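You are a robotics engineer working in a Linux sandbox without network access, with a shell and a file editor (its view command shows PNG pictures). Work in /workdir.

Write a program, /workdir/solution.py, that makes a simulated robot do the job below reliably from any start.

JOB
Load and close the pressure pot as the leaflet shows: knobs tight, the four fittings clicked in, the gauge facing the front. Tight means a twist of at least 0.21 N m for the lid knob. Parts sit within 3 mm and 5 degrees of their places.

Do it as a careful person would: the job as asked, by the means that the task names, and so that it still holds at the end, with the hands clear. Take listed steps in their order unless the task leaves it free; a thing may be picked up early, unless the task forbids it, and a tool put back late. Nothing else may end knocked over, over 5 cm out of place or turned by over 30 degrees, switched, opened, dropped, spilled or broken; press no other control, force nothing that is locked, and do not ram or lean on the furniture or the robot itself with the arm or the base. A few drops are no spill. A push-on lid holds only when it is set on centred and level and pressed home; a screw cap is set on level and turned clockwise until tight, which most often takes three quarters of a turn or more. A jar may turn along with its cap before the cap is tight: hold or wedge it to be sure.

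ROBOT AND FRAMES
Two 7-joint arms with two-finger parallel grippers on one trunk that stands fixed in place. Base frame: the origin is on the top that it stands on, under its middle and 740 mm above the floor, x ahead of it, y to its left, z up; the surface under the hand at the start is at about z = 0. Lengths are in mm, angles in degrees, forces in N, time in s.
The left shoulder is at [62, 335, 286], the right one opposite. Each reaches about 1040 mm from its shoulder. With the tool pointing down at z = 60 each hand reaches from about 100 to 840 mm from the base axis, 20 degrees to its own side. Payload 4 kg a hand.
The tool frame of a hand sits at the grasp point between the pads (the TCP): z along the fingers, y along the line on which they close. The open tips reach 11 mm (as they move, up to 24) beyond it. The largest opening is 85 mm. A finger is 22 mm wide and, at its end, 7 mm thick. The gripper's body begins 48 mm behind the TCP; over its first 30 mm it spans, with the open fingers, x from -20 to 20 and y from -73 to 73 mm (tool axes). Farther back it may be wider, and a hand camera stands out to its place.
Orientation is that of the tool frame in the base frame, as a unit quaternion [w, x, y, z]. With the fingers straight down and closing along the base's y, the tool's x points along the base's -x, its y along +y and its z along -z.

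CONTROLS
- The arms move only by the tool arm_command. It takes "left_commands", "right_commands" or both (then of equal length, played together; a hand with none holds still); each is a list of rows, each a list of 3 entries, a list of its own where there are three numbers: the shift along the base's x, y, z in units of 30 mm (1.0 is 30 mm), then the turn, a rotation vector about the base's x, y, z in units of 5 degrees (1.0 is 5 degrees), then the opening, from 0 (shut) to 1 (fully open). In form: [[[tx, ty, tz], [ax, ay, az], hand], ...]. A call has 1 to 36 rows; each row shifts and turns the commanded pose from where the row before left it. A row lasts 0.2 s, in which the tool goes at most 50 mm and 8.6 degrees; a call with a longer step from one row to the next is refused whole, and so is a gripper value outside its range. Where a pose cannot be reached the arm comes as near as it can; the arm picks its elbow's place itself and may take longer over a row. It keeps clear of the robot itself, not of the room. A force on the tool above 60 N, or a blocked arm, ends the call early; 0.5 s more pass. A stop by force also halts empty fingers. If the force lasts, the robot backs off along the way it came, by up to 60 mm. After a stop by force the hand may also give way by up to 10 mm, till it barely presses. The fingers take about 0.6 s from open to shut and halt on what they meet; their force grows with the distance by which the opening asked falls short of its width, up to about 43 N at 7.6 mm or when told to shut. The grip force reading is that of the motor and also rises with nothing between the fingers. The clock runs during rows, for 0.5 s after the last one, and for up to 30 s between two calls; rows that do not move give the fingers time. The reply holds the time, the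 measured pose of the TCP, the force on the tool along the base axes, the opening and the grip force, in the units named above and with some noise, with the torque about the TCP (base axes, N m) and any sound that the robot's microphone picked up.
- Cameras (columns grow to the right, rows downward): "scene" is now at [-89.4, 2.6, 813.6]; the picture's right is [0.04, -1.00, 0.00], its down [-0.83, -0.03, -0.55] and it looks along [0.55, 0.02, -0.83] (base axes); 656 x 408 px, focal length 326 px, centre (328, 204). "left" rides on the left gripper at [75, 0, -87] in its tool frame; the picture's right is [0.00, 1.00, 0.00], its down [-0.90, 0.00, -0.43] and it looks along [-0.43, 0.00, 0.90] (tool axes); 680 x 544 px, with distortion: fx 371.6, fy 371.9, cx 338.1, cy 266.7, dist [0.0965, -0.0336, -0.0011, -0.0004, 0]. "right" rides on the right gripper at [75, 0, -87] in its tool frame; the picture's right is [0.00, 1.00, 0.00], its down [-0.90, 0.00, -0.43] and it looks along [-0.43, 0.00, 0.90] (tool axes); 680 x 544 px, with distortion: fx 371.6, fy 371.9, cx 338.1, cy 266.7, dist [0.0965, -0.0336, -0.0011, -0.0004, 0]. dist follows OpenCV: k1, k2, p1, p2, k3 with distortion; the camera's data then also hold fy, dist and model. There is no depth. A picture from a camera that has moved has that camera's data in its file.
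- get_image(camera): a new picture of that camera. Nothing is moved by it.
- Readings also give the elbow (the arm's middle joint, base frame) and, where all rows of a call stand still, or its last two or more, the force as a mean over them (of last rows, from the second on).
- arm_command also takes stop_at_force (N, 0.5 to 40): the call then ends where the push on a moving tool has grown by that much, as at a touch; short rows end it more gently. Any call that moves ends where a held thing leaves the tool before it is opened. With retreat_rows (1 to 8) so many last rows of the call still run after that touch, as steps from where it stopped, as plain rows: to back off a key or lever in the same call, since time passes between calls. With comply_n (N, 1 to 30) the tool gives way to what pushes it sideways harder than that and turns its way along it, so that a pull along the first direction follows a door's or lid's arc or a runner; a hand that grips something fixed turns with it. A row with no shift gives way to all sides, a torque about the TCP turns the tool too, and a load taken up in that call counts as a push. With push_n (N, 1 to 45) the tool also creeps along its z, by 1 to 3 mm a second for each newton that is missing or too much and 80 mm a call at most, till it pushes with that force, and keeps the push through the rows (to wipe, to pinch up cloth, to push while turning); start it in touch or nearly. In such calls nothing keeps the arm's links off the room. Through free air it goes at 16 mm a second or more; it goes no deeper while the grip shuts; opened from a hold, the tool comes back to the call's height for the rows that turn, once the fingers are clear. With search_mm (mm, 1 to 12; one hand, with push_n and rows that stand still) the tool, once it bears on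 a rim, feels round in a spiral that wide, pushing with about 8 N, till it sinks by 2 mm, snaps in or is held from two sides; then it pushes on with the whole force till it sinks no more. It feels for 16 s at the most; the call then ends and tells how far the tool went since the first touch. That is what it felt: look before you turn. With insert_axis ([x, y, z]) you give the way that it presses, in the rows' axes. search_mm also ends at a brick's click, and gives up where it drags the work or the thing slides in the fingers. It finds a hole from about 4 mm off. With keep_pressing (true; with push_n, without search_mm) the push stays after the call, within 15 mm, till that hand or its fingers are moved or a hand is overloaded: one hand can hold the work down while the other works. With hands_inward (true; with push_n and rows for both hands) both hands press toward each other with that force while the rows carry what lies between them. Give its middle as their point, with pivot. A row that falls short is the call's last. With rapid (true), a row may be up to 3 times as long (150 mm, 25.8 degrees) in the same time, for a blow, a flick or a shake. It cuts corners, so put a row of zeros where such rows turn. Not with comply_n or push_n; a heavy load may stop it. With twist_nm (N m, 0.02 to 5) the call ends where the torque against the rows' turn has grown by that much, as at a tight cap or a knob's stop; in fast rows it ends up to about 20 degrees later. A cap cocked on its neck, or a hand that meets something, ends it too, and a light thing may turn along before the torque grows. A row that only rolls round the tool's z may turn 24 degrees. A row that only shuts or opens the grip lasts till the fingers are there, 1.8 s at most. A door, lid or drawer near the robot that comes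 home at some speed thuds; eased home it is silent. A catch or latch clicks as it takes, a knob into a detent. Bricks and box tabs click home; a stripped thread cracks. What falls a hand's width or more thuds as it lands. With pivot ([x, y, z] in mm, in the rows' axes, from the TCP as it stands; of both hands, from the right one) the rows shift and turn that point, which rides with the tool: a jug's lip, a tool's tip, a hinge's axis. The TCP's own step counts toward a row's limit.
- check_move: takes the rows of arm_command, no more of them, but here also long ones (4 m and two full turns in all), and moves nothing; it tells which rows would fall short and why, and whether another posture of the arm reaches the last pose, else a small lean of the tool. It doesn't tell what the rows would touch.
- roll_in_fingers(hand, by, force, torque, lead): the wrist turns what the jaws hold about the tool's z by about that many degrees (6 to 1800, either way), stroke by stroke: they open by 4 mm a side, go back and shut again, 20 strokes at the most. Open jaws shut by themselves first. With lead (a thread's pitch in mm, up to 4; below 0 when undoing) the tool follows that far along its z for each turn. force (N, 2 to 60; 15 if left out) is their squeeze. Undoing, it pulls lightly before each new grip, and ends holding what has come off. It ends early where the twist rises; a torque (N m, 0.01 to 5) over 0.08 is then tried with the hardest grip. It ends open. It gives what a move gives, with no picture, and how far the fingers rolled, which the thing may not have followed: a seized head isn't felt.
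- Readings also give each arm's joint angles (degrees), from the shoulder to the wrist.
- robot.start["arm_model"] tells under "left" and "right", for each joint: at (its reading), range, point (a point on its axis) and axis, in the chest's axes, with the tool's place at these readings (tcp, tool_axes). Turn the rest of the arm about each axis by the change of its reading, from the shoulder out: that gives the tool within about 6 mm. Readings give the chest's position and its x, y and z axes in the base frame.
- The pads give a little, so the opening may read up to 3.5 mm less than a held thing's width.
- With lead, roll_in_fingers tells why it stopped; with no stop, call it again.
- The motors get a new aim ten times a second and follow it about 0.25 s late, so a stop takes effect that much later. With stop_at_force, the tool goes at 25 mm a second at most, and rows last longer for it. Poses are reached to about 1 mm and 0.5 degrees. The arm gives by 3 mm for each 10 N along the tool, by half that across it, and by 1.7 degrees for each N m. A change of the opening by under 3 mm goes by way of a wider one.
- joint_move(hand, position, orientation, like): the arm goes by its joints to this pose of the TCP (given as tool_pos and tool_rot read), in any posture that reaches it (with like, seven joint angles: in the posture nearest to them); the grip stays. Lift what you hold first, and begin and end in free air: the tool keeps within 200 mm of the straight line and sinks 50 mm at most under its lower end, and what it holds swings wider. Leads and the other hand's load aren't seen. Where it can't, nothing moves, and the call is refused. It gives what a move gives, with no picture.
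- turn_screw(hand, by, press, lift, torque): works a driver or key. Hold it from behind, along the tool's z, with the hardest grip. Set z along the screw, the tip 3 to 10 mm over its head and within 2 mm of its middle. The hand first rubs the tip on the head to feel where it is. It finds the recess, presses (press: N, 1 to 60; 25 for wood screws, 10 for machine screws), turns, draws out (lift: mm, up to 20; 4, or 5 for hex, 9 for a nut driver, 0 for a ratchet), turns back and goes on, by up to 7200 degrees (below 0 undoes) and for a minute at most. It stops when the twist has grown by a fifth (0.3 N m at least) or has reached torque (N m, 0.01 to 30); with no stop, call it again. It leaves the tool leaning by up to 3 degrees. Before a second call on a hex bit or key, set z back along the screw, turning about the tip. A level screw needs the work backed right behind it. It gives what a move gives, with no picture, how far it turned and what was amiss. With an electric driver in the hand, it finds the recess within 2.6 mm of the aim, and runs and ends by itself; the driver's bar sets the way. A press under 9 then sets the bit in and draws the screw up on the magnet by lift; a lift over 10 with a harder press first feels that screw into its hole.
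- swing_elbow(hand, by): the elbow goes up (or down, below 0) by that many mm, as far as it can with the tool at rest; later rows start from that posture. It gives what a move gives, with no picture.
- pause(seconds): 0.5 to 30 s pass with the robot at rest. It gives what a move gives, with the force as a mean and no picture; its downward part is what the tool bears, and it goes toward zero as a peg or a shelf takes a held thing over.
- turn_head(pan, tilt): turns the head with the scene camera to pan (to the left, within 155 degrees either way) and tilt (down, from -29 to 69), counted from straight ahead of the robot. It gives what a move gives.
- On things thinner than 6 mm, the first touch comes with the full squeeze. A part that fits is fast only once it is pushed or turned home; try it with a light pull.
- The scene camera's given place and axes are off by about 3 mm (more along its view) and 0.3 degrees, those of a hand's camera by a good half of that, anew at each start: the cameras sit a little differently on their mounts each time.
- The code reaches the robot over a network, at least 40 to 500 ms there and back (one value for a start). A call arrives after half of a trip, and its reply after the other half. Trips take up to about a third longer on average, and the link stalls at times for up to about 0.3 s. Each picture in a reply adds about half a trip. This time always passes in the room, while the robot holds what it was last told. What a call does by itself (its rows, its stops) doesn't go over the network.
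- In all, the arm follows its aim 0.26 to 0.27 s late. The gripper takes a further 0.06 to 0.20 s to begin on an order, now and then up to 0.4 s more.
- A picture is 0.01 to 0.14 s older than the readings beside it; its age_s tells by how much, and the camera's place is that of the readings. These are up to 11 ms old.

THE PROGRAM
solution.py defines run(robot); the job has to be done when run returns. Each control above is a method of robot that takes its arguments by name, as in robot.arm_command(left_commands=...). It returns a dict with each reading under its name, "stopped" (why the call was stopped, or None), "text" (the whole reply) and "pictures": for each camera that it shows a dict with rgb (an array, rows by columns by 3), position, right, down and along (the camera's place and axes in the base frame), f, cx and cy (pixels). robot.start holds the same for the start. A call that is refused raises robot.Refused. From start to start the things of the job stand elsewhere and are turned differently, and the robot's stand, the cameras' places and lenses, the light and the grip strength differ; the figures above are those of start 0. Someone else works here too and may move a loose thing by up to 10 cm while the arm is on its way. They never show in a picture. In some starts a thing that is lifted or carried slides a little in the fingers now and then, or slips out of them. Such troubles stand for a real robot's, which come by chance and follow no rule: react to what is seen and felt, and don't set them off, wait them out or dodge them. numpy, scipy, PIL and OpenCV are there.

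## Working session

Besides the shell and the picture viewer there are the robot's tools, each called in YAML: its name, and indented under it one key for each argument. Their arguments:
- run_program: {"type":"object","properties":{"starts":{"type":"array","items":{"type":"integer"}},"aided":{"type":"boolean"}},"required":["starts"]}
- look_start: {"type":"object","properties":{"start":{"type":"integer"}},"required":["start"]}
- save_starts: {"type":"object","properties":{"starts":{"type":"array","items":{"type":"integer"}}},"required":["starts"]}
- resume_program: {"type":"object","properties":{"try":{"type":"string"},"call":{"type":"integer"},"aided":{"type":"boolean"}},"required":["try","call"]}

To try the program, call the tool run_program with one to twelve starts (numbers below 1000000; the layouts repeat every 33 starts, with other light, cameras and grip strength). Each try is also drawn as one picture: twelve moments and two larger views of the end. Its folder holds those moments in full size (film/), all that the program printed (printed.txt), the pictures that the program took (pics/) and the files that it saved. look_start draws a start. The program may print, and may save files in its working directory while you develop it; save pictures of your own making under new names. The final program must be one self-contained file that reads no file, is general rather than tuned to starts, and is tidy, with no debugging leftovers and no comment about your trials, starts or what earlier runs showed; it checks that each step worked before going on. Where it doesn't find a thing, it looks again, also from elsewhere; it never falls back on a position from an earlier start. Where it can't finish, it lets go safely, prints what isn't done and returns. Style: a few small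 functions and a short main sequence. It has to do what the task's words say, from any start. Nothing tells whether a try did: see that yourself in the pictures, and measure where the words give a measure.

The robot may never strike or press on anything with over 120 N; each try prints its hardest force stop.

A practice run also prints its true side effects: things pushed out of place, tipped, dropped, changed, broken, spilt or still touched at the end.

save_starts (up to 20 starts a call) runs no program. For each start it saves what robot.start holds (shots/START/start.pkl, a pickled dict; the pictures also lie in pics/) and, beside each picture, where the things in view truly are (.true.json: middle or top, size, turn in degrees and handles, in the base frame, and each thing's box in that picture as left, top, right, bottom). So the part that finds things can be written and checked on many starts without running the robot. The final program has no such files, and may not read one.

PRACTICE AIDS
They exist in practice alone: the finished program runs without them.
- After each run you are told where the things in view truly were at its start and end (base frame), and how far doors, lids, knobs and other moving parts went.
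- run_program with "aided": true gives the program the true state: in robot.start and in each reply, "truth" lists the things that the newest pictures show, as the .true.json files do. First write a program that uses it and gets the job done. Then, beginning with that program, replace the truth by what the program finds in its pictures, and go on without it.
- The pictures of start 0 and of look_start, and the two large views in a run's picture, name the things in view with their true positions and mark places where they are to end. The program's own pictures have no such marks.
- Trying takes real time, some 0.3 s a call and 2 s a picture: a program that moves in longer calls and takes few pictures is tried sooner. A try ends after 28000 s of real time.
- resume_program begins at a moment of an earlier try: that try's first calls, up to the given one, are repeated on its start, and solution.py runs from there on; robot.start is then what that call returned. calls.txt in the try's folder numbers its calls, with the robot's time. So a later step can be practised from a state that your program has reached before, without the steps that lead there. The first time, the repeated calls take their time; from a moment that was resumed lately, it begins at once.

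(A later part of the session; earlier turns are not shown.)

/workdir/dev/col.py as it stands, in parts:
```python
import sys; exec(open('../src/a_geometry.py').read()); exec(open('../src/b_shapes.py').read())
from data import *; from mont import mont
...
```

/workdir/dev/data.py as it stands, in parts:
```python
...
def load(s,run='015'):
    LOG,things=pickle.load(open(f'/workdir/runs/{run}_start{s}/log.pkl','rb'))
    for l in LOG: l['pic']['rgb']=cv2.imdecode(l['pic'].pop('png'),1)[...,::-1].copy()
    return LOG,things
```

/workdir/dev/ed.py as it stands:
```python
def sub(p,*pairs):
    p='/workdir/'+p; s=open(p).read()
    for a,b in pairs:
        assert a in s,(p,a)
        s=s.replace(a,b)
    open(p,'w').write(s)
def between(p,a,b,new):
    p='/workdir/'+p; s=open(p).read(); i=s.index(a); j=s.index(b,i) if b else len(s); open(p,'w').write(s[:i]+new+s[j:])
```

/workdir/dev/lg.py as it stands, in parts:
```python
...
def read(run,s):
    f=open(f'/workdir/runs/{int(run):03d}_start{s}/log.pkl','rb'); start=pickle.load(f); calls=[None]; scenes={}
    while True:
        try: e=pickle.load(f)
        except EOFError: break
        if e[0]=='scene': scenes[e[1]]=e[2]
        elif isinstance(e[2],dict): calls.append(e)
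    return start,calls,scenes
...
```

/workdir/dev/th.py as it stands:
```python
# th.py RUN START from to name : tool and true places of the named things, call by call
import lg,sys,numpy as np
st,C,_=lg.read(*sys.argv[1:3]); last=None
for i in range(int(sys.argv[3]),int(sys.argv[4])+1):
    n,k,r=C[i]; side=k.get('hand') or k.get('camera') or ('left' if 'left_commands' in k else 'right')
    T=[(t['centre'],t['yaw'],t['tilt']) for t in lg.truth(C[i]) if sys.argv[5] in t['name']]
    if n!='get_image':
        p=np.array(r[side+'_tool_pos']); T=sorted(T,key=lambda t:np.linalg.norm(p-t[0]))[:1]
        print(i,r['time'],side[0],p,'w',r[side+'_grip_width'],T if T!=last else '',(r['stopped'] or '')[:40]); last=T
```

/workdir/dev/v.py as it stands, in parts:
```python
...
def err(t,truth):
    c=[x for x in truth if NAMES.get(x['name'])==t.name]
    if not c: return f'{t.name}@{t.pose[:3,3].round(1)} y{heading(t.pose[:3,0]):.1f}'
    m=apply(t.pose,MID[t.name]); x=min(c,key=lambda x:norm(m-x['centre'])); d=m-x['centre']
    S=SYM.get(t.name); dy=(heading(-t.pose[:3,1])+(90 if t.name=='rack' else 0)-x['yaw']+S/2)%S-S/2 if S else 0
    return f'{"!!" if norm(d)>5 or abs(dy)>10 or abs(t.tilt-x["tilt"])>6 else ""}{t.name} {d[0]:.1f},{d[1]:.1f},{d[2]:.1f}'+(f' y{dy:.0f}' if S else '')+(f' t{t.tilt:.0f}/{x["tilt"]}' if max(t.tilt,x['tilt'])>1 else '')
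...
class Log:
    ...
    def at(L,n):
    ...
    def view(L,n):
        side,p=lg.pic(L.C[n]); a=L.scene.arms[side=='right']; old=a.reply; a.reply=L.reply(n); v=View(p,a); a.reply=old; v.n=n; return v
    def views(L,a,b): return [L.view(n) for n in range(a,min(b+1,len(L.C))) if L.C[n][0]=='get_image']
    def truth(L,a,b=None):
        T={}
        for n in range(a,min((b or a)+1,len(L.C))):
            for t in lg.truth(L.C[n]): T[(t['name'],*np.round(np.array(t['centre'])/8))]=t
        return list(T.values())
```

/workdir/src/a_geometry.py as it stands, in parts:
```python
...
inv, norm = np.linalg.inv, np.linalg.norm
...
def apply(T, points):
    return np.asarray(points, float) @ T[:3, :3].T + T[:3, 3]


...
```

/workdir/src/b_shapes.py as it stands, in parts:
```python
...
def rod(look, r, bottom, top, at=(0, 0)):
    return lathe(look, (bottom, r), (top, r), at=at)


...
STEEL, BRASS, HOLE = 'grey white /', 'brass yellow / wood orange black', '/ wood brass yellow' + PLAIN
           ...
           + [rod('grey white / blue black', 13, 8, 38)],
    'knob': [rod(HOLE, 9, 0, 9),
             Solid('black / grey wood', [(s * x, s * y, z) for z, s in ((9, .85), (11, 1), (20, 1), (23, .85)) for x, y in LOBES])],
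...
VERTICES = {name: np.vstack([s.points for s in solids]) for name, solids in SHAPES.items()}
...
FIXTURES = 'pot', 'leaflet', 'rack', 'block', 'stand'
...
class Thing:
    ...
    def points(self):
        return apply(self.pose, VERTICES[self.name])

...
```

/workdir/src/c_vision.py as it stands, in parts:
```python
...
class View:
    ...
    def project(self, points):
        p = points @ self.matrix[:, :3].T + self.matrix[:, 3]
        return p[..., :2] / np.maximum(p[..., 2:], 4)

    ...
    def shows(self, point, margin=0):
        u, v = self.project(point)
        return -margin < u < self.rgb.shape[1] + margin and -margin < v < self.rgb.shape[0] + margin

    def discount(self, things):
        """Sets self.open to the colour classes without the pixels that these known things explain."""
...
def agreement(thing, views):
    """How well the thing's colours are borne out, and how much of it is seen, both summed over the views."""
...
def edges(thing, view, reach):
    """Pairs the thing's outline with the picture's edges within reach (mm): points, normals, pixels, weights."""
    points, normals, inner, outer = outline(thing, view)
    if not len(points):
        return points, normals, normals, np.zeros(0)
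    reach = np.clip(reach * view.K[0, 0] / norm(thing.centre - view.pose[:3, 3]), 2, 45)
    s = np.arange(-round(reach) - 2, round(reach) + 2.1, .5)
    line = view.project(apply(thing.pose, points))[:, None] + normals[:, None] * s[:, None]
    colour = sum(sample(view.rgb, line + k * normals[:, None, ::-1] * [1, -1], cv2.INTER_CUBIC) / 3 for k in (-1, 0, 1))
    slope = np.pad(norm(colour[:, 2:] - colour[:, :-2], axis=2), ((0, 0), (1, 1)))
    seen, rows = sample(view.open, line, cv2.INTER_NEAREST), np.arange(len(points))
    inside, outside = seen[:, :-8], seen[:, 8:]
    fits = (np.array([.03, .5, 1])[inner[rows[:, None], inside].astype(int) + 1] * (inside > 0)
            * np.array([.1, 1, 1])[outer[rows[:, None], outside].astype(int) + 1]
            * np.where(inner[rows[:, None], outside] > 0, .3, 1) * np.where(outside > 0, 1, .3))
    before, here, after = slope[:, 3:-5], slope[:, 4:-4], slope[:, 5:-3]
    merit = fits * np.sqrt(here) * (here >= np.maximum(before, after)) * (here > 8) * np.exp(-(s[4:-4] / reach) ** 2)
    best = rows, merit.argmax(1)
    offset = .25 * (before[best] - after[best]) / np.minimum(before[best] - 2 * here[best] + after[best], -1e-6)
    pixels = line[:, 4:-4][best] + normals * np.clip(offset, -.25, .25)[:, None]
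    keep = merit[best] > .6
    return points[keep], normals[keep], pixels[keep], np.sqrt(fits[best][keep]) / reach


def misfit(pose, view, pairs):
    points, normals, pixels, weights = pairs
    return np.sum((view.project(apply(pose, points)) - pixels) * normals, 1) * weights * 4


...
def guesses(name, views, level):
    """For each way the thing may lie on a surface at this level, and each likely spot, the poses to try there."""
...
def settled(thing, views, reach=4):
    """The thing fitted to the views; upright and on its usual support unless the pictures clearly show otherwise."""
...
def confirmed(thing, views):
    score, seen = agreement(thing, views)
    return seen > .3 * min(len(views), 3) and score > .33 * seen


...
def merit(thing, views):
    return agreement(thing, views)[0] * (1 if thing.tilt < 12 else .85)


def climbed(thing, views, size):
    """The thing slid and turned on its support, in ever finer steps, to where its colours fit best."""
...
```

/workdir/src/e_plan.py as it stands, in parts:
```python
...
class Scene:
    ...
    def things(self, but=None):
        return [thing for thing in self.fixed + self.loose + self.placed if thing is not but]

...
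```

View /workdir/dev/v.png

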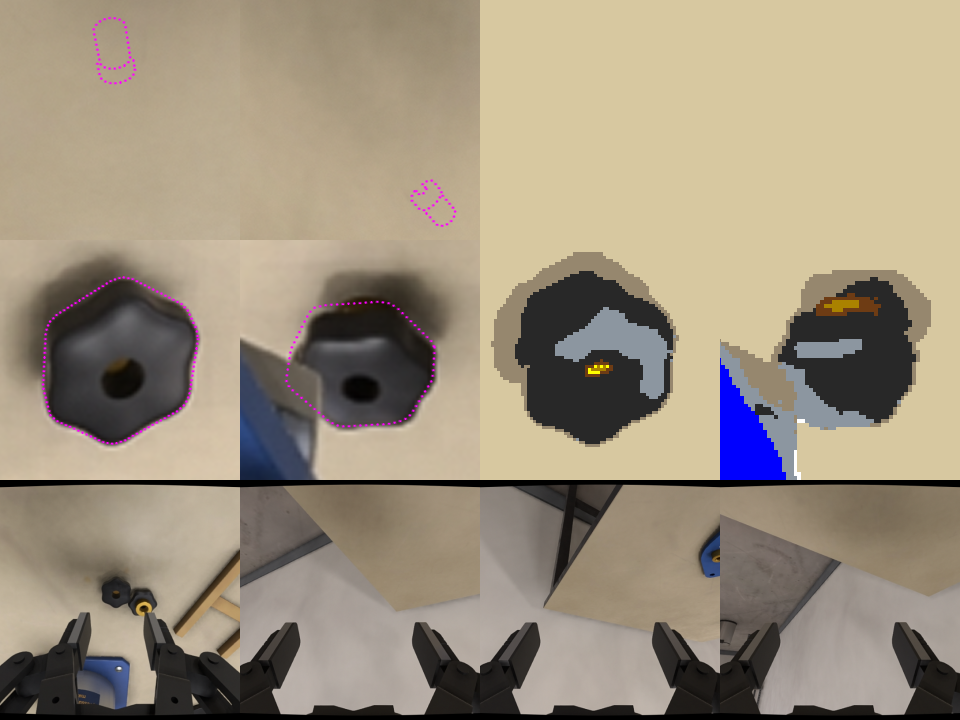

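```bash
cd /workdir/dev; python3 - <<'E'
from ed import *
sub('src/c_vision.py',
("""    keep = merit[best] > .6
    return points[keep], normals[keep], pixels[keep], np.sqrt(fits[best][keep]) / reach
""","""    keep = seen[:, len(s) // 2 - 3] > 0
    return points[keep], normals[keep], pixels[keep], (fits[best] * (merit[best] > .6))[keep], reach
"""),
("return points, normals, normals, np.zeros(0)","return points, normals, normals, np.zeros(0), 1"),
("""    points, normals, pixels, weights = pairs
    return np.sum((view.project(apply(pose, points)) - pixels) * normals, 1) * weights * 4
""","""    points, normals, pixels, weights, reach = pairs
    return np.sum((view.project(apply(pose, points)) - pixels) * normals, 1) * np.sqrt(weights) * 4 / reach


def support(thing, views):
    \"\"\"The share of the thing's visible outline along which the pictures show a fitting edge.\"\"\"
    pairs = [edges(thing, view, 1)[3] for view in views if view.shows(thing.centre, 60)]
    return sum(map(np.sum, pairs)) / max(sum(map(len, pairs)), 20)
"""),
("points, normals, pixels, weights.\"\"\"","points, normals, pixels, weights, reach.\"\"\""))
sub('src/b_shapes.py',("'knob': [rod(HOLE, 9, 0, 9),","'knob': [rod('brass yellow wood / black orange shade', 9, 0, 9),"))
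E
cat > t8.py <<'E'
from v import *
import re
def best_fit(groups, views):
    leaders = []
    for group in groups:
        scores = np.array([merit(thing, views) for thing in group])
        tops = (scores >= np.roll(scores, 1)) & (scores >= np.roll(scores, -1))
        leaders += [(scores[i], group[i]) for i in np.argsort(-scores) if tops[i]][:3]
    leaders.sort(key=lambda leader: -leader[0])
    fits = []
    for score, thing in leaders[:6]:
        size = np.ptp(VERTICES[thing.name][:, :2], axis=0).max()
        if not fits or score > leaders[0][0] / 3:
            fits.append(settled(climbed(thing, views, np.clip(size, 30, 200)), views, max(size / 16, 4)))
    return fits
R=[]
for s in map(int,sys.argv[1:]):
    L=Log(17,s); n0=min(L.S); tr=open(f'../runs/017_start{s}/trace.txt').read()
    sc=L.at(n0); sets=[('stock',n0,L.views(1,n0),L.truth(1,n0),sc)]
    for n in sorted(L.S)[:12]:
        m=[int(x) for x in re.findall(r'\[(\d+) t\d+\] (?:located|FAILED in loc)',tr) if int(x)>n]
        if m and m[0]-n<30: sc=L.at(n); sets.append(('close',m[0],L.views(n+1,m[0]),L.truth(n+1,m[0]),sc))
    for tag,n,V,T,sc in sets:
        if not V: continue
        for name in dict.fromkeys(t.name for t in sc.loose):
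            mine=[t for t in sc.loose if t.name==name]
            for hide in ((True,False) if name not in FIXTURES else (True,)):
                known=[t for t in sc.things() if not(hide and t is mine[0])]
                for v in V: v.discount(known)
                if hide and not any(v.shows(mine[0].centre) for v in V): continue
                if not hide and n%3 and tag=='close': continue
                for t in best_fit([*guesses(name,V,0)],V):
                    a=agreement(t,V); e=err(t,T)
                    if confirmed(t,V): R.append((s,n,tag,name,hide,e,a[0]/a[1],a[1],support(t,V),t.pose))
    pickle.dump(R,open(f'r8_{sys.argv[1]}.pkl','wb'))
E
time (python3 t8.py 0 2 7 & python3 t8.py 1 3 4; wait)
```

```text
real	7m40.026s
user	14m9.400s
sys	0m3.382s
```

```bash
cd /workdir/dev; cat > t9.py <<'E'
import pickle,numpy as np,glob,collections
np.set_printoptions(precision=2,suppress=True,linewidth=200)
R=sum([pickle.load(open(f,'rb')) for f in glob.glob('r8_*.pkl')],[])
G=collections.defaultdict(list)
for r in R:
    e=r[5]
    if '@' in e: kind='ghost'
    elif e[0]!='!': kind='true'
    else:
        d=np.array(e.split()[1].split(','),float); kind='ghost' if np.linalg.norm(d)>40 else 'near'
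    G[r[3],kind].append(r)
for (n,k),v in sorted(G.items()):
    a=np.array([x[6:9] for x in v]); q=(0,5,50) if k=='true' else (50,90,100)
    print(f'{n:10}{k:6}{len(v):4} ratio',np.percentile(a[:,0],q),'seen',np.percentile(a[:,1],q),'supp',np.percentile(a[:,2],q),'prod',np.percentile(a[:,0]*a[:,2],q))
E
python3 t9.py
```

```text
block     ghost   56 ratio [0.42 0.55 0.59] seen [0.92 0.99 1.7 ] supp [0.04 0.24 0.31] prod [0.02 0.1  0.13]
block     true    23 ratio [0.53 0.6  0.67] seen [0.84 0.84 1.14] supp [0.77 0.86 0.93] prod [0.51 0.54 0.6 ]
bottle    ghost   73 ratio [0.65 0.76 0.9 ] seen [2.89 4.56 5.  ] supp [0.02 0.06 0.21] prod [0.01 0.04 0.13]
bottle    near     2 ratio [0.59 0.65 0.66] seen [1.61 1.9  1.97] supp [0.16 0.2  0.2 ] prod [0.09 0.1  0.11]
bottle    true    11 ratio [0.58 0.61 0.69] seen [1.49 1.75 3.43] supp [0.73 0.74 0.77] prod [0.43 0.46 0.53]
gauge     ghost   18 ratio [0.53 0.71 0.83] seen [0.84 1.53 1.86] supp [0.14 0.5  0.54] prod [0.08 0.28 0.41]
gauge     near    40 ratio [0.61 0.76 0.86] seen [0.98 2.07 7.37] supp [0.52 0.82 0.99] prod [0.31 0.61 0.77]
gauge     true    11 ratio [0.61 0.61 0.69] seen [0.89 0.95 4.54] supp [0.59 0.59 0.79] prod [0.36 0.38 0.53]
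knob      ghost   11 ratio [0.47 0.6  0.74] seen [1.11 2.5  3.14] supp [0.34 0.49 0.53] prod [0.17 0.21 0.36]
knob      near    72 ratio [0.59 0.71 0.82] seen [1.95 7.67 8.23] supp [0.63 0.84 0.97] prod [0.37 0.58 0.74]
knob      true    29 ratio [0.6  0.62 0.73] seen [0.95 1.   2.  ] supp [0.7  0.76 0.87] prod [0.43 0.52 0.65]
leaflet   ghost   79 ratio [0.58 0.75 0.89] seen [0.91 5.08 6.71] supp [0.14 0.24 0.57] prod [0.08 0.16 0.37]
leaflet   near     6 ratio [0.82 0.83 0.83] seen [0.91 0.99 1.  ] supp [0.41 0.69 0.7 ] prod [0.29 0.57 0.57]
leaflet   true    11 ratio [0.66 0.67 0.72] seen [0.71 0.75 7.2 ] supp [0.6  0.63 0.68] prod [0.45 0.45 0.48]
lid       near    30 ratio [0.61 0.66 0.72] seen [2.   7.93 8.3 ] supp [0.57 0.67 0.68] prod [0.34 0.41 0.49]
lid       true    11 ratio [0.75 0.75 0.77] seen [2.   2.   6.11] supp [0.78 0.79 0.83] prod [0.6  0.6  0.63]
rack      ghost  120 ratio [0.61 0.87 0.98] seen [0.95 2.31 5.11] supp [0.12 0.44 0.99] prod [0.09 0.25 0.92]
rack      true    28 ratio [0.54 0.64 0.87] seen [0.6  0.67 3.07] supp [0.74 0.91 0.97] prod [0.52 0.57 0.85]
regulator ghost   19 ratio [0.78 0.95 1.  ] seen [0.82 0.96 1.  ] supp [0.58 0.7  0.77] prod [0.44 0.53 0.59]
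regulator near    10 ratio [0.86 0.9  0.91] seen [0.97 1.   1.  ] supp [0.94 0.94 0.94] prod [0.8  0.82 0.82]
regulator true    19 ratio [0.79 0.8  0.86] seen [0.74 0.74 1.  ] supp [0.4 0.4 0.8] prod [0.37 0.37 0.68]
seal      true    17 ratio [0.52 0.53 0.56] seen [1.   1.11 2.  ] supp [0.67 0.84 0.93] prod [0.47 0.49 0.51]
stand     ghost    1 ratio [0.62 0.62 0.62] seen [0.82 0.82 0.82] supp [0.01 0.01 0.01] prod [0.01 0.01 0.01]
stand     true    20 ratio [0.36 0.56 0.66] seen [0.67 0.97 1.29] supp [0.66 0.71 0.79] prod [0.24 0.41 0.52]
strainer  true    16 ratio [0.68 0.72 0.84] seen [0.87 0.96 2.  ] supp [0.49 0.53 0.66] prod [0.4  0.42 0.55]
tube      ghost   43 ratio [0.59 0.78 0.88] seen [0.9 1.  1. ] supp [0.35 0.51 0.6 ] prod [0.21 0.26 0.35]
tube      near     2 ratio [0.8  0.82 0.82] seen [0.84 0.85 0.85] supp [0.49 0.5  0.5 ] prod [0.4  0.41 0.41]
tube      true    19 ratio [0.33 0.33 0.63] seen [0.68 0.68 1.41] supp [0.37 0.4  0.65] prod [0.22 0.22 0.4 ]
valve     near     2 ratio [0.5  0.61 0.64] seen [1. 1. 1.] supp [0.65 0.68 0.69] prod [0.33 0.42 0.44]
valve     true    30 ratio [0.49 0.5  0.7 ] seen [0.82 0.93 1.  ] supp [0.58 0.63 0.82] prod [0.3  0.31 0.57]
```

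```bash
cd /workdir/dev; cat > t9.py <<'E'
import pickle,numpy as np,glob,collections
np.set_printoptions(precision=2,suppress=True,linewidth=200)
R=sum([pickle.load(open(f,'rb')) for f in glob.glob('r8_*.pkl')],[])
G=collections.defaultdict(list)
for r in R:
    if r[4]: G[r[:4]].append(r)
tilt=lambda r:np.degrees(np.arccos(r[9][2,2]))
good=lambda r:'@' not in r[5] and r[5][0]!='!'
for nm,f in (('score',lambda r:r[6]*r[7]),('x supp',lambda r:r[6]*r[7]*r[8]),('x supp2',lambda r:r[6]*r[7]*r[8]**2)):
    bad=[]; margins=[]
    for k,v in G.items():
        g=lambda r:f(r)*(1 if tilt(r)<12 else .85)
        b=max(v,key=g)
        if any(map(good,v)):
            if not good(b): bad.append((k,b[5]))
            o=[g(r) for r in v if not good(r)]
            if o: margins.append((round(max(o)/max(g(r) for r in v if good(r)),2),k[3],k[2][0]))
    print(nm,len(bad),bad[:8],sorted(margins)[-12:])
print([(k,[(r[5],round(r[6],2),round(r[7],1),round(r[8],2)) for r in v if r[8]>.45][:2]) for k,v in G.items() if not any(map(good,v)) and any(r[8]>.45 for r in v)])
print(sorted((round(r[8],2),r[3],r[2],round(r[7],1)) for r in R if good(r))[:14])
E
python3 t9.py
```

```text
score 7 [((0, 141, 'close', 'tube'), '!!tube 17.5,5.2,-7.0'), ((0, 261, 'close', 'rack'), '!!rack 373.8,868.8,-0.5 y-29'), ((0, 904, 'close', 'leaflet'), '!!leaflet 125.4,153.1,-0.0 y50'), ((2, 58, 'close', 'leaflet'), '!!leaflet 11.9,9.6,-0.0 y-5'), ((7, 55, 'stock', 'bottle'), '!!bottle 718.8,-257.8,-29.0 t90/0'), ((1, 686, 'close', 'leaflet'), '!!leaflet 101.7,245.4,0.0 y115'), ((3, 474, 'close', 'rack'), '!!rack 323.6,-379.7,-0.5 y50')] [(np.float64(0.87), 'knob', 'c'), (np.float64(0.9), 'regulator', 'c'), (np.float64(0.97), 'knob', 'c'), (np.float64(0.98), 'rack', 'c'), (np.float64(0.99), 'rack', 'c'), (np.float64(1.07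), 'leaflet', 'c'), (np.float64(1.08), 'bottle', 's'), (np.float64(1.14), 'leaflet', 'c'), (np.float64(1.16), 'tube', 'c'), (np.float64(1.21), 'leaflet', 'c'), (np.float64(1.52), 'rack', 'c'), (np.float64(1.72), 'rack', 'c')]
x supp 1 [((0, 141, 'close', 'tube'), '!!tube 17.5,5.2,-7.0')] [(np.float64(0.68), 'tube', 'c'), (np.float64(0.71), 'gauge', 's'), (np.float64(0.74), 'knob', 's'), (np.float64(0.75), 'knob', 'c'), (np.float64(0.77), 'knob', 's'), (np.float64(0.78), 'knob', 's'), (np.float64(0.78), 'knob', 's'), (np.float64(0.79), 'knob', 'c'), (np.float64(0.84), 'gauge', 's'), (np.float64(0.88), 'leaflet', 'c'), (np.float64(0.91), 'knob', 'c'), (np.float64(1.32), 'tube', 'c')]
x supp2 1 [((0, 141, 'close', 'tube'), '!!tube 17.5,5.2,-7.0')] [(np.float64(0.58), 'knob', 'c'), (np.float64(0.67), 'gauge', 's'), (np.float64(0.67), 'regulator', 'c'), (np.float64(0.68), 'knob', 's'), (np.float64(0.7), 'knob', 's'), (np.float64(0.74), 'knob', 'c'), (np.float64(0.74), 'knob', 's'), (np.float64(0.75), 'knob', 's'), (np.float64(0.8), 'leaflet', 'c'), (np.float64(0.82), 'gauge', 's'), (np.float64(0.95), 'knob', 'c'), (np.float64(1.49), 'tube', 'c')]
[((0, 55, 'close', 'rack'), [('rack@[ 484.6 -267.4   -0. ] y90.1', np.float64(0.93), np.float64(0.7), np.float64(0.99))]), ((0, 55, 'close', 'tube'), [('!!tube -87.3,-236.5,-83.4 t86/0', np.float64(0.58), np.float64(0.9), np.float64(0.6)), ('!!tube -193.3,-167.8,-83.3 t85/0', np.float64(0.52), np.float64(0.9), np.float64(0.59))]), ((0, 55, 'close', 'regulator'), [('!!regulator -2.3,-17.8,-9.0', np.float64(0.84), np.float64(1.0), np.float64(0.94)), ('!!regulator -10.1,-78.5,-12.4 t88/0', np.float64(0.77), np.float64(1.0), np.float64(0.77))]), ((0, 55, 'close', 'knob'), [('!!knob 716.3,175.8,1.7 y-19 t59/0', np.float64(0.37), np.float64(0.7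), np.float64(0.45))]), ((0, 90, 'close', 'regulator'), [('!!regulator 10.3,-88.2,-13.7 t85/0', np.float64(0.71), np.float64(0.9), np.float64(0.7)), ('!!regulator 9.7,-89.2,-14.1 t86/0', np.float64(0.66), np.float64(0.9), np.float64(0.65))]), ((0, 90, 'close', 'gauge'), [('!!gauge 12.8,-45.1,-10.0 y-2 t65/0', np.float64(0.63), np.float64(1.0), np.float64(0.5)), ('!!gauge -1.9,-23.8,-8.0 y6 t61/0', np.float64(0.62), np.float64(0.9), np.float64(0.53))]), ((0, 183, 'close', 'rack'), [('!!rack 285.3,-315.7,-0.5 y-0', np.float64(0.56), np.float64(0.9), np.float64(0.47))]), ((0, 183, 'close', 'gauge'), [('!!gauge 12.4,2.7,-9.0 y-0', np.float64(0.74), np.float64(0.7), np.float64(0.82)), ('!!gauge -0.4,0.6,-0.3 y-74', np.float64(0.76), np.float64(0.6), np.float64(0.82))]), ((0, 183, 'close', 'knob'), [('!!knob -6.0,-4.9,-0.5 y3', np.float64(0.55), np.float64(1.0), np.float64(0.46)), ('!!knob -3.1,-1.6,2.5 y3 t61/0', np.float64(0.68), np.float64(0.8), np.float64(0.56))]), ((0, 865, 'close', 'leaflet'), [('!!leaflet -0.5,-33.2,-0.0 y-0', np.float64(0.65), np.float64(0.9), np.float64(0.57))]), ((0, 904, 'close', 'rack'), [('!!rack -193.1,896.1,-0.5 y86', np.float64(0.98), np.float64(0.6), np.float64(0.5)), ('!!rack -192.9,896.3,-0.5 y85', np.float64(0.98), np.float64(0.6), np.float64(0.5))]), ((2, 58, 'close', 'lid'), [('!!lid -3.1,-3.1,-4.4 y0 t6/6', np.float64(0.6), np.float64(0.7), np.float64(0.67)), ('!!lid -2.9,-2.9,-4.2 y0 t6/6', np.float64(0.6), np.float64(0.7), np.float64(0.67))]), ((2, 58, 'close', 'knob'), [('!!knob -9.8,-6.3,-9.6 y-1', np.float64(0.66), np.float64(1.0), np.float64(0.89)), ('!!knob 2.9,2.4,0.7 y28 t62/0', np.float64(0.56), np.float64(1.0), np.float64(0.74))]), ((2, 94, 'close', 'regulator'), [('!!regulator 7.5,-72.1,-11.8 t89/0', np.float64(0.78), np.float64(0.8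), np.float64(0.58)), ('!!regulator 2.5,-67.9,-9.4 t92/0', np.float64(0.78), np.float64(0.9), np.float64(0.56))]), ((1, 58, 'close', 'rack'), [('rack@[ 485.4 -166.3   -0. ] y90.0', np.float64(0.93), np.float64(1.0), np.float64(0.96)), ('rack@[ 485.4 -166.3   -0. ] y90.0', np.float64(0.93), np.float64(1.0), np.float64(0.96))]), ((1, 58, 'close', 'regulator'), [('!!regulator -0.8,-15.9,-8.5', np.float64(0.87), np.float64(1.0), np.float64(0.93)), ('!!regulator -0.8,-15.2,-8.2', np.float64(0.87), np.float64(1.0), np.float64(0.94))]), ((1, 58, 'close', 'knob'), [('!!knob -6.0,-7.8,-7.3 y-2', np.float64(0.65), np.float64(1.0), np.float64(0.96)), ('!!knob 2.4,2.5,0.9 y22 t58/0', np.float64(0.59), np.float64(1.0), np.float64(0.83))]), ((1, 111, 'close', 'tube'), [('!!tube -105.8,313.5,-82.0 t90/0', np.float64(0.39), np.float64(1.0), np.float64(0.51))]), ((1, 111, 'close', 'regulator'), [('!!regulator -4.5,-65.0,-9.6 t91/0', np.float64(0.73), np.float64(0.9), np.float64(0.64)), ('!!regulator -15.8,-44.6,-7.1 t79/0', np.float64(0.53), np.float64(0.9), np.float64(0.47))]), ((1, 186, 'close', 'gauge'), [('!!gauge 6.9,1.5,-5.4 y2', np.float64(0.81), np.float64(1.0), np.float64(0.95)), ('!!gauge 17.9,5.4,-14.4 y-79', np.float64(0.71), np.float64(1.0), np.float64(0.76))]), ((1, 229, 'close', 'gauge'), [('!!gauge 19.5,-6.7,-0.8 y-179 t59/0', np.float64(0.66), np.float64(1.0), np.float64(0.83)), ('!!gauge 23.3,-4.3,-14.0 y-163 t62/0', np.float64(0.63), np.float64(1.0), np.float64(0.66))]), ((1, 266, 'close', 'rack'), [('!!rack -328.9,-399.5,-0.5 y-90', np.float64(0.4), np.float64(1.0), np.float64(0.46)), ('!!rack -328.9,-399.5,-0.5 y-90', np.float64(0.4), np.float64(1.0), np.float64(0.46))]), ((1, 266, 'close', 'regulator'), [('!!regulator 5.6,-7.6,-5.1', np.float64(0.9), np.float64(0.9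), np.float64(0.91)), ('!!regulator 45.4,-60.3,-10.6 t88/0', np.float64(0.62), np.float64(1.0), np.float64(0.61))]), ((1, 266, 'close', 'gauge'), [('!!gauge -443.5,-57.8,-13.3 y-159', np.float64(0.44), np.float64(0.7), np.float64(0.51))]), ((3, 53, 'close', 'lid'), [('!!lid -13.9,-15.3,-4.9 y-124 t8/6', np.float64(0.62), np.float64(0.9), np.float64(0.53)), ('!!lid -24.3,0.6,-3.0 y110 t5/6', np.float64(0.7), np.float64(0.8), np.float64(0.66))]), ((3, 53, 'close', 'tube'), [('!!tube 106.6,237.8,-82.4 t88/0', np.float64(0.52), np.float64(1.0), np.float64(0.51)), ('!!tube 134.1,271.6,-81.3 t88/0', np.float64(0.4), np.float64(1.0), np.float64(0.5))]), ((3, 266, 'close', 'knob'), [('!!knob -3.7,-9.4,-6.2 y-1', np.float64(0.71), np.float64(1.0), np.float64(0.97)), ('!!knob 9.0,21.8,9.6 y-23 t64/0', np.float64(0.57), np.float64(1.0), np.float64(0.67))]), ((4, 59, 'close', 'leaflet'), [('leaflet@[ 552.1 -111.    -0. ] y-0.2', np.float64(0.66), np.float64(0.8), np.float64(0.57)), ('leaflet@[ 552.1 -111.    -0. ] y-0.1', np.float64(0.66), np.float64(0.8), np.float64(0.57))])]
[(np.float64(0.37), 'tube', 'close', np.float64(0.7)), (np.float64(0.4), 'regulator', 'close', np.float64(0.7)), (np.float64(0.4), 'regulator', 'close', np.float64(0.7)), (np.float64(0.4), 'tube', 'close', np.float64(0.7)), (np.float64(0.4), 'tube', 'close', np.float64(0.7)), (np.float64(0.41), 'tube', 'close', np.float64(0.7)), (np.float64(0.44), 'tube', 'close', np.float64(0.8)), (np.float64(0.49), 'strainer', 'close', np.float64(0.9)), (np.float64(0.54), 'strainer', 'close', np.float64(1.4)), (np.float64(0.56), 'strainer', 'close', np.float64(2.0)), (np.float64(0.58), 'valve', 'stock', np.float64(8.3)), (np.float64(0.59), 'gauge', 'stock', np.float64(8.6)), (np.float64(0.59), 'strainer', 'stock', np.float64(5.3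)), (np.float64(0.59), 'tube', 'close', np.float64(1.4))]
```

```bash
cd /workdir; grep -n "def support" -A4 src/c_vision.py; grep -n "'knob': \[rod" src/b_shapes.py; cat dev/p1.py dev/all.sh; ls dev
```

```text
150:def support(thing, views):
151-    """The share of the thing's visible outline along which the pictures show a fitting edge."""
152-    pairs = [edges(thing, view, 1)[3] for view in views if view.shows(thing.centre, 60)]
153-    return sum(map(np.sum, pairs)) / max(sum(map(len, pairs)), 20)
154-
105:    'knob': [rod('brass yellow wood / black orange shade', 9, 0, 9),
from v import *
import tr
def scene_of(s):
    robot=types.SimpleNamespace(start=tr.start(s)); sc=Scene(robot)
    K,M=pickle.load(open(f'known{s}.pkl','rb'))
    for n,p in K[1:]: (sc.fixed if n=='pot' else sc.loose).append(Thing(n,p))
    return sc
def desc(pl,t):
    g=t.pose@pl.grip; e=pl.target@pl.grip
    return f'{t.name} {pl.arm.side[0]} c{pl.cost:.1f} w{pl.width:.0f} l{angle_between(-g[:3,2],UP):.0f}/{angle_between(-e[:3,2],UP):.0f}'+(' side' if pl.retreat[2]<.999 else '')
if __name__=='__main__':
  for s in map(int,sys.argv[1:]):
    sc=scene_of(s); pot=sc.named('pot').pose; out=[]; t0=time.time()
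    a=sc.arms[0]; j=a.posture(a.pose); assert norm(difference(a.frames(j)[2],a.pose))<1e-6
    for n,xy in [(n,(0,0)) for n in ('bottle','strainer','seal','lid')]+[('knob',s) for s in STUDS]+[('tube',(0,0))]+list(SOCKETS.items()):
        t=[x for x in sc.loose if x.name==n][0]
        if t.tilt>12 and n not in KEYED: t.pose=shift(*t.pose[:3,3])@turn('z',heading(t.pose[:3,2]))@turn('y',t.tilt)
        tg=pot@shift(*xy,SEATS[n][0])
        try: out.append(desc(best_plan(sc,t,tg),t))
        except Failed as e: out.append('!!'+n)
        sc.loose.remove(t); sc.placed.append(Thing(n,tg))
    print(s,' | '.join(out),f'{time.time()-t0:.0f}s',flush=True)
export OMP_NUM_THREADS=1 OPENBLAS_NUM_THREADS=1; (python3 $1 3 4 5 7 8 11 > o1.txt 2>&1 &  python3 $1 14 18 20 21 29 30 > o2.txt 2>&1; wait); cat o1.txt o2.txt
all.sh
build.sh
cam.py
col.pkl
col.py
col2.py
col3.py
data.py
ed.py
fake.py
filt.py
fitcal.py
fitparts.py
fitpot.py
gfit.py
ih.py
known11.pkl
known14.pkl
known18.pkl
known20.pkl
known21.pkl
known29.pkl
known3.pkl
known30.pkl
known4.pkl
known5.pkl
known7.pkl
known8.pkl
lg.py
lib0.py
lib1.py
lib2.py
lib3.py
m0.png
m1.png
m2.png
mont.py
o1.txt
o2.txt
ov.py
ov2.py
p1.py
r8_0.pkl
r8_1.pkl
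side.py
sl.py
t1.py
t2.py
t3.py
t4.py
t5.py
t6.py
t7.py
t8.py
t9.py
tail.py
th.py
tr.py
tri.py
v.png
v.py
```

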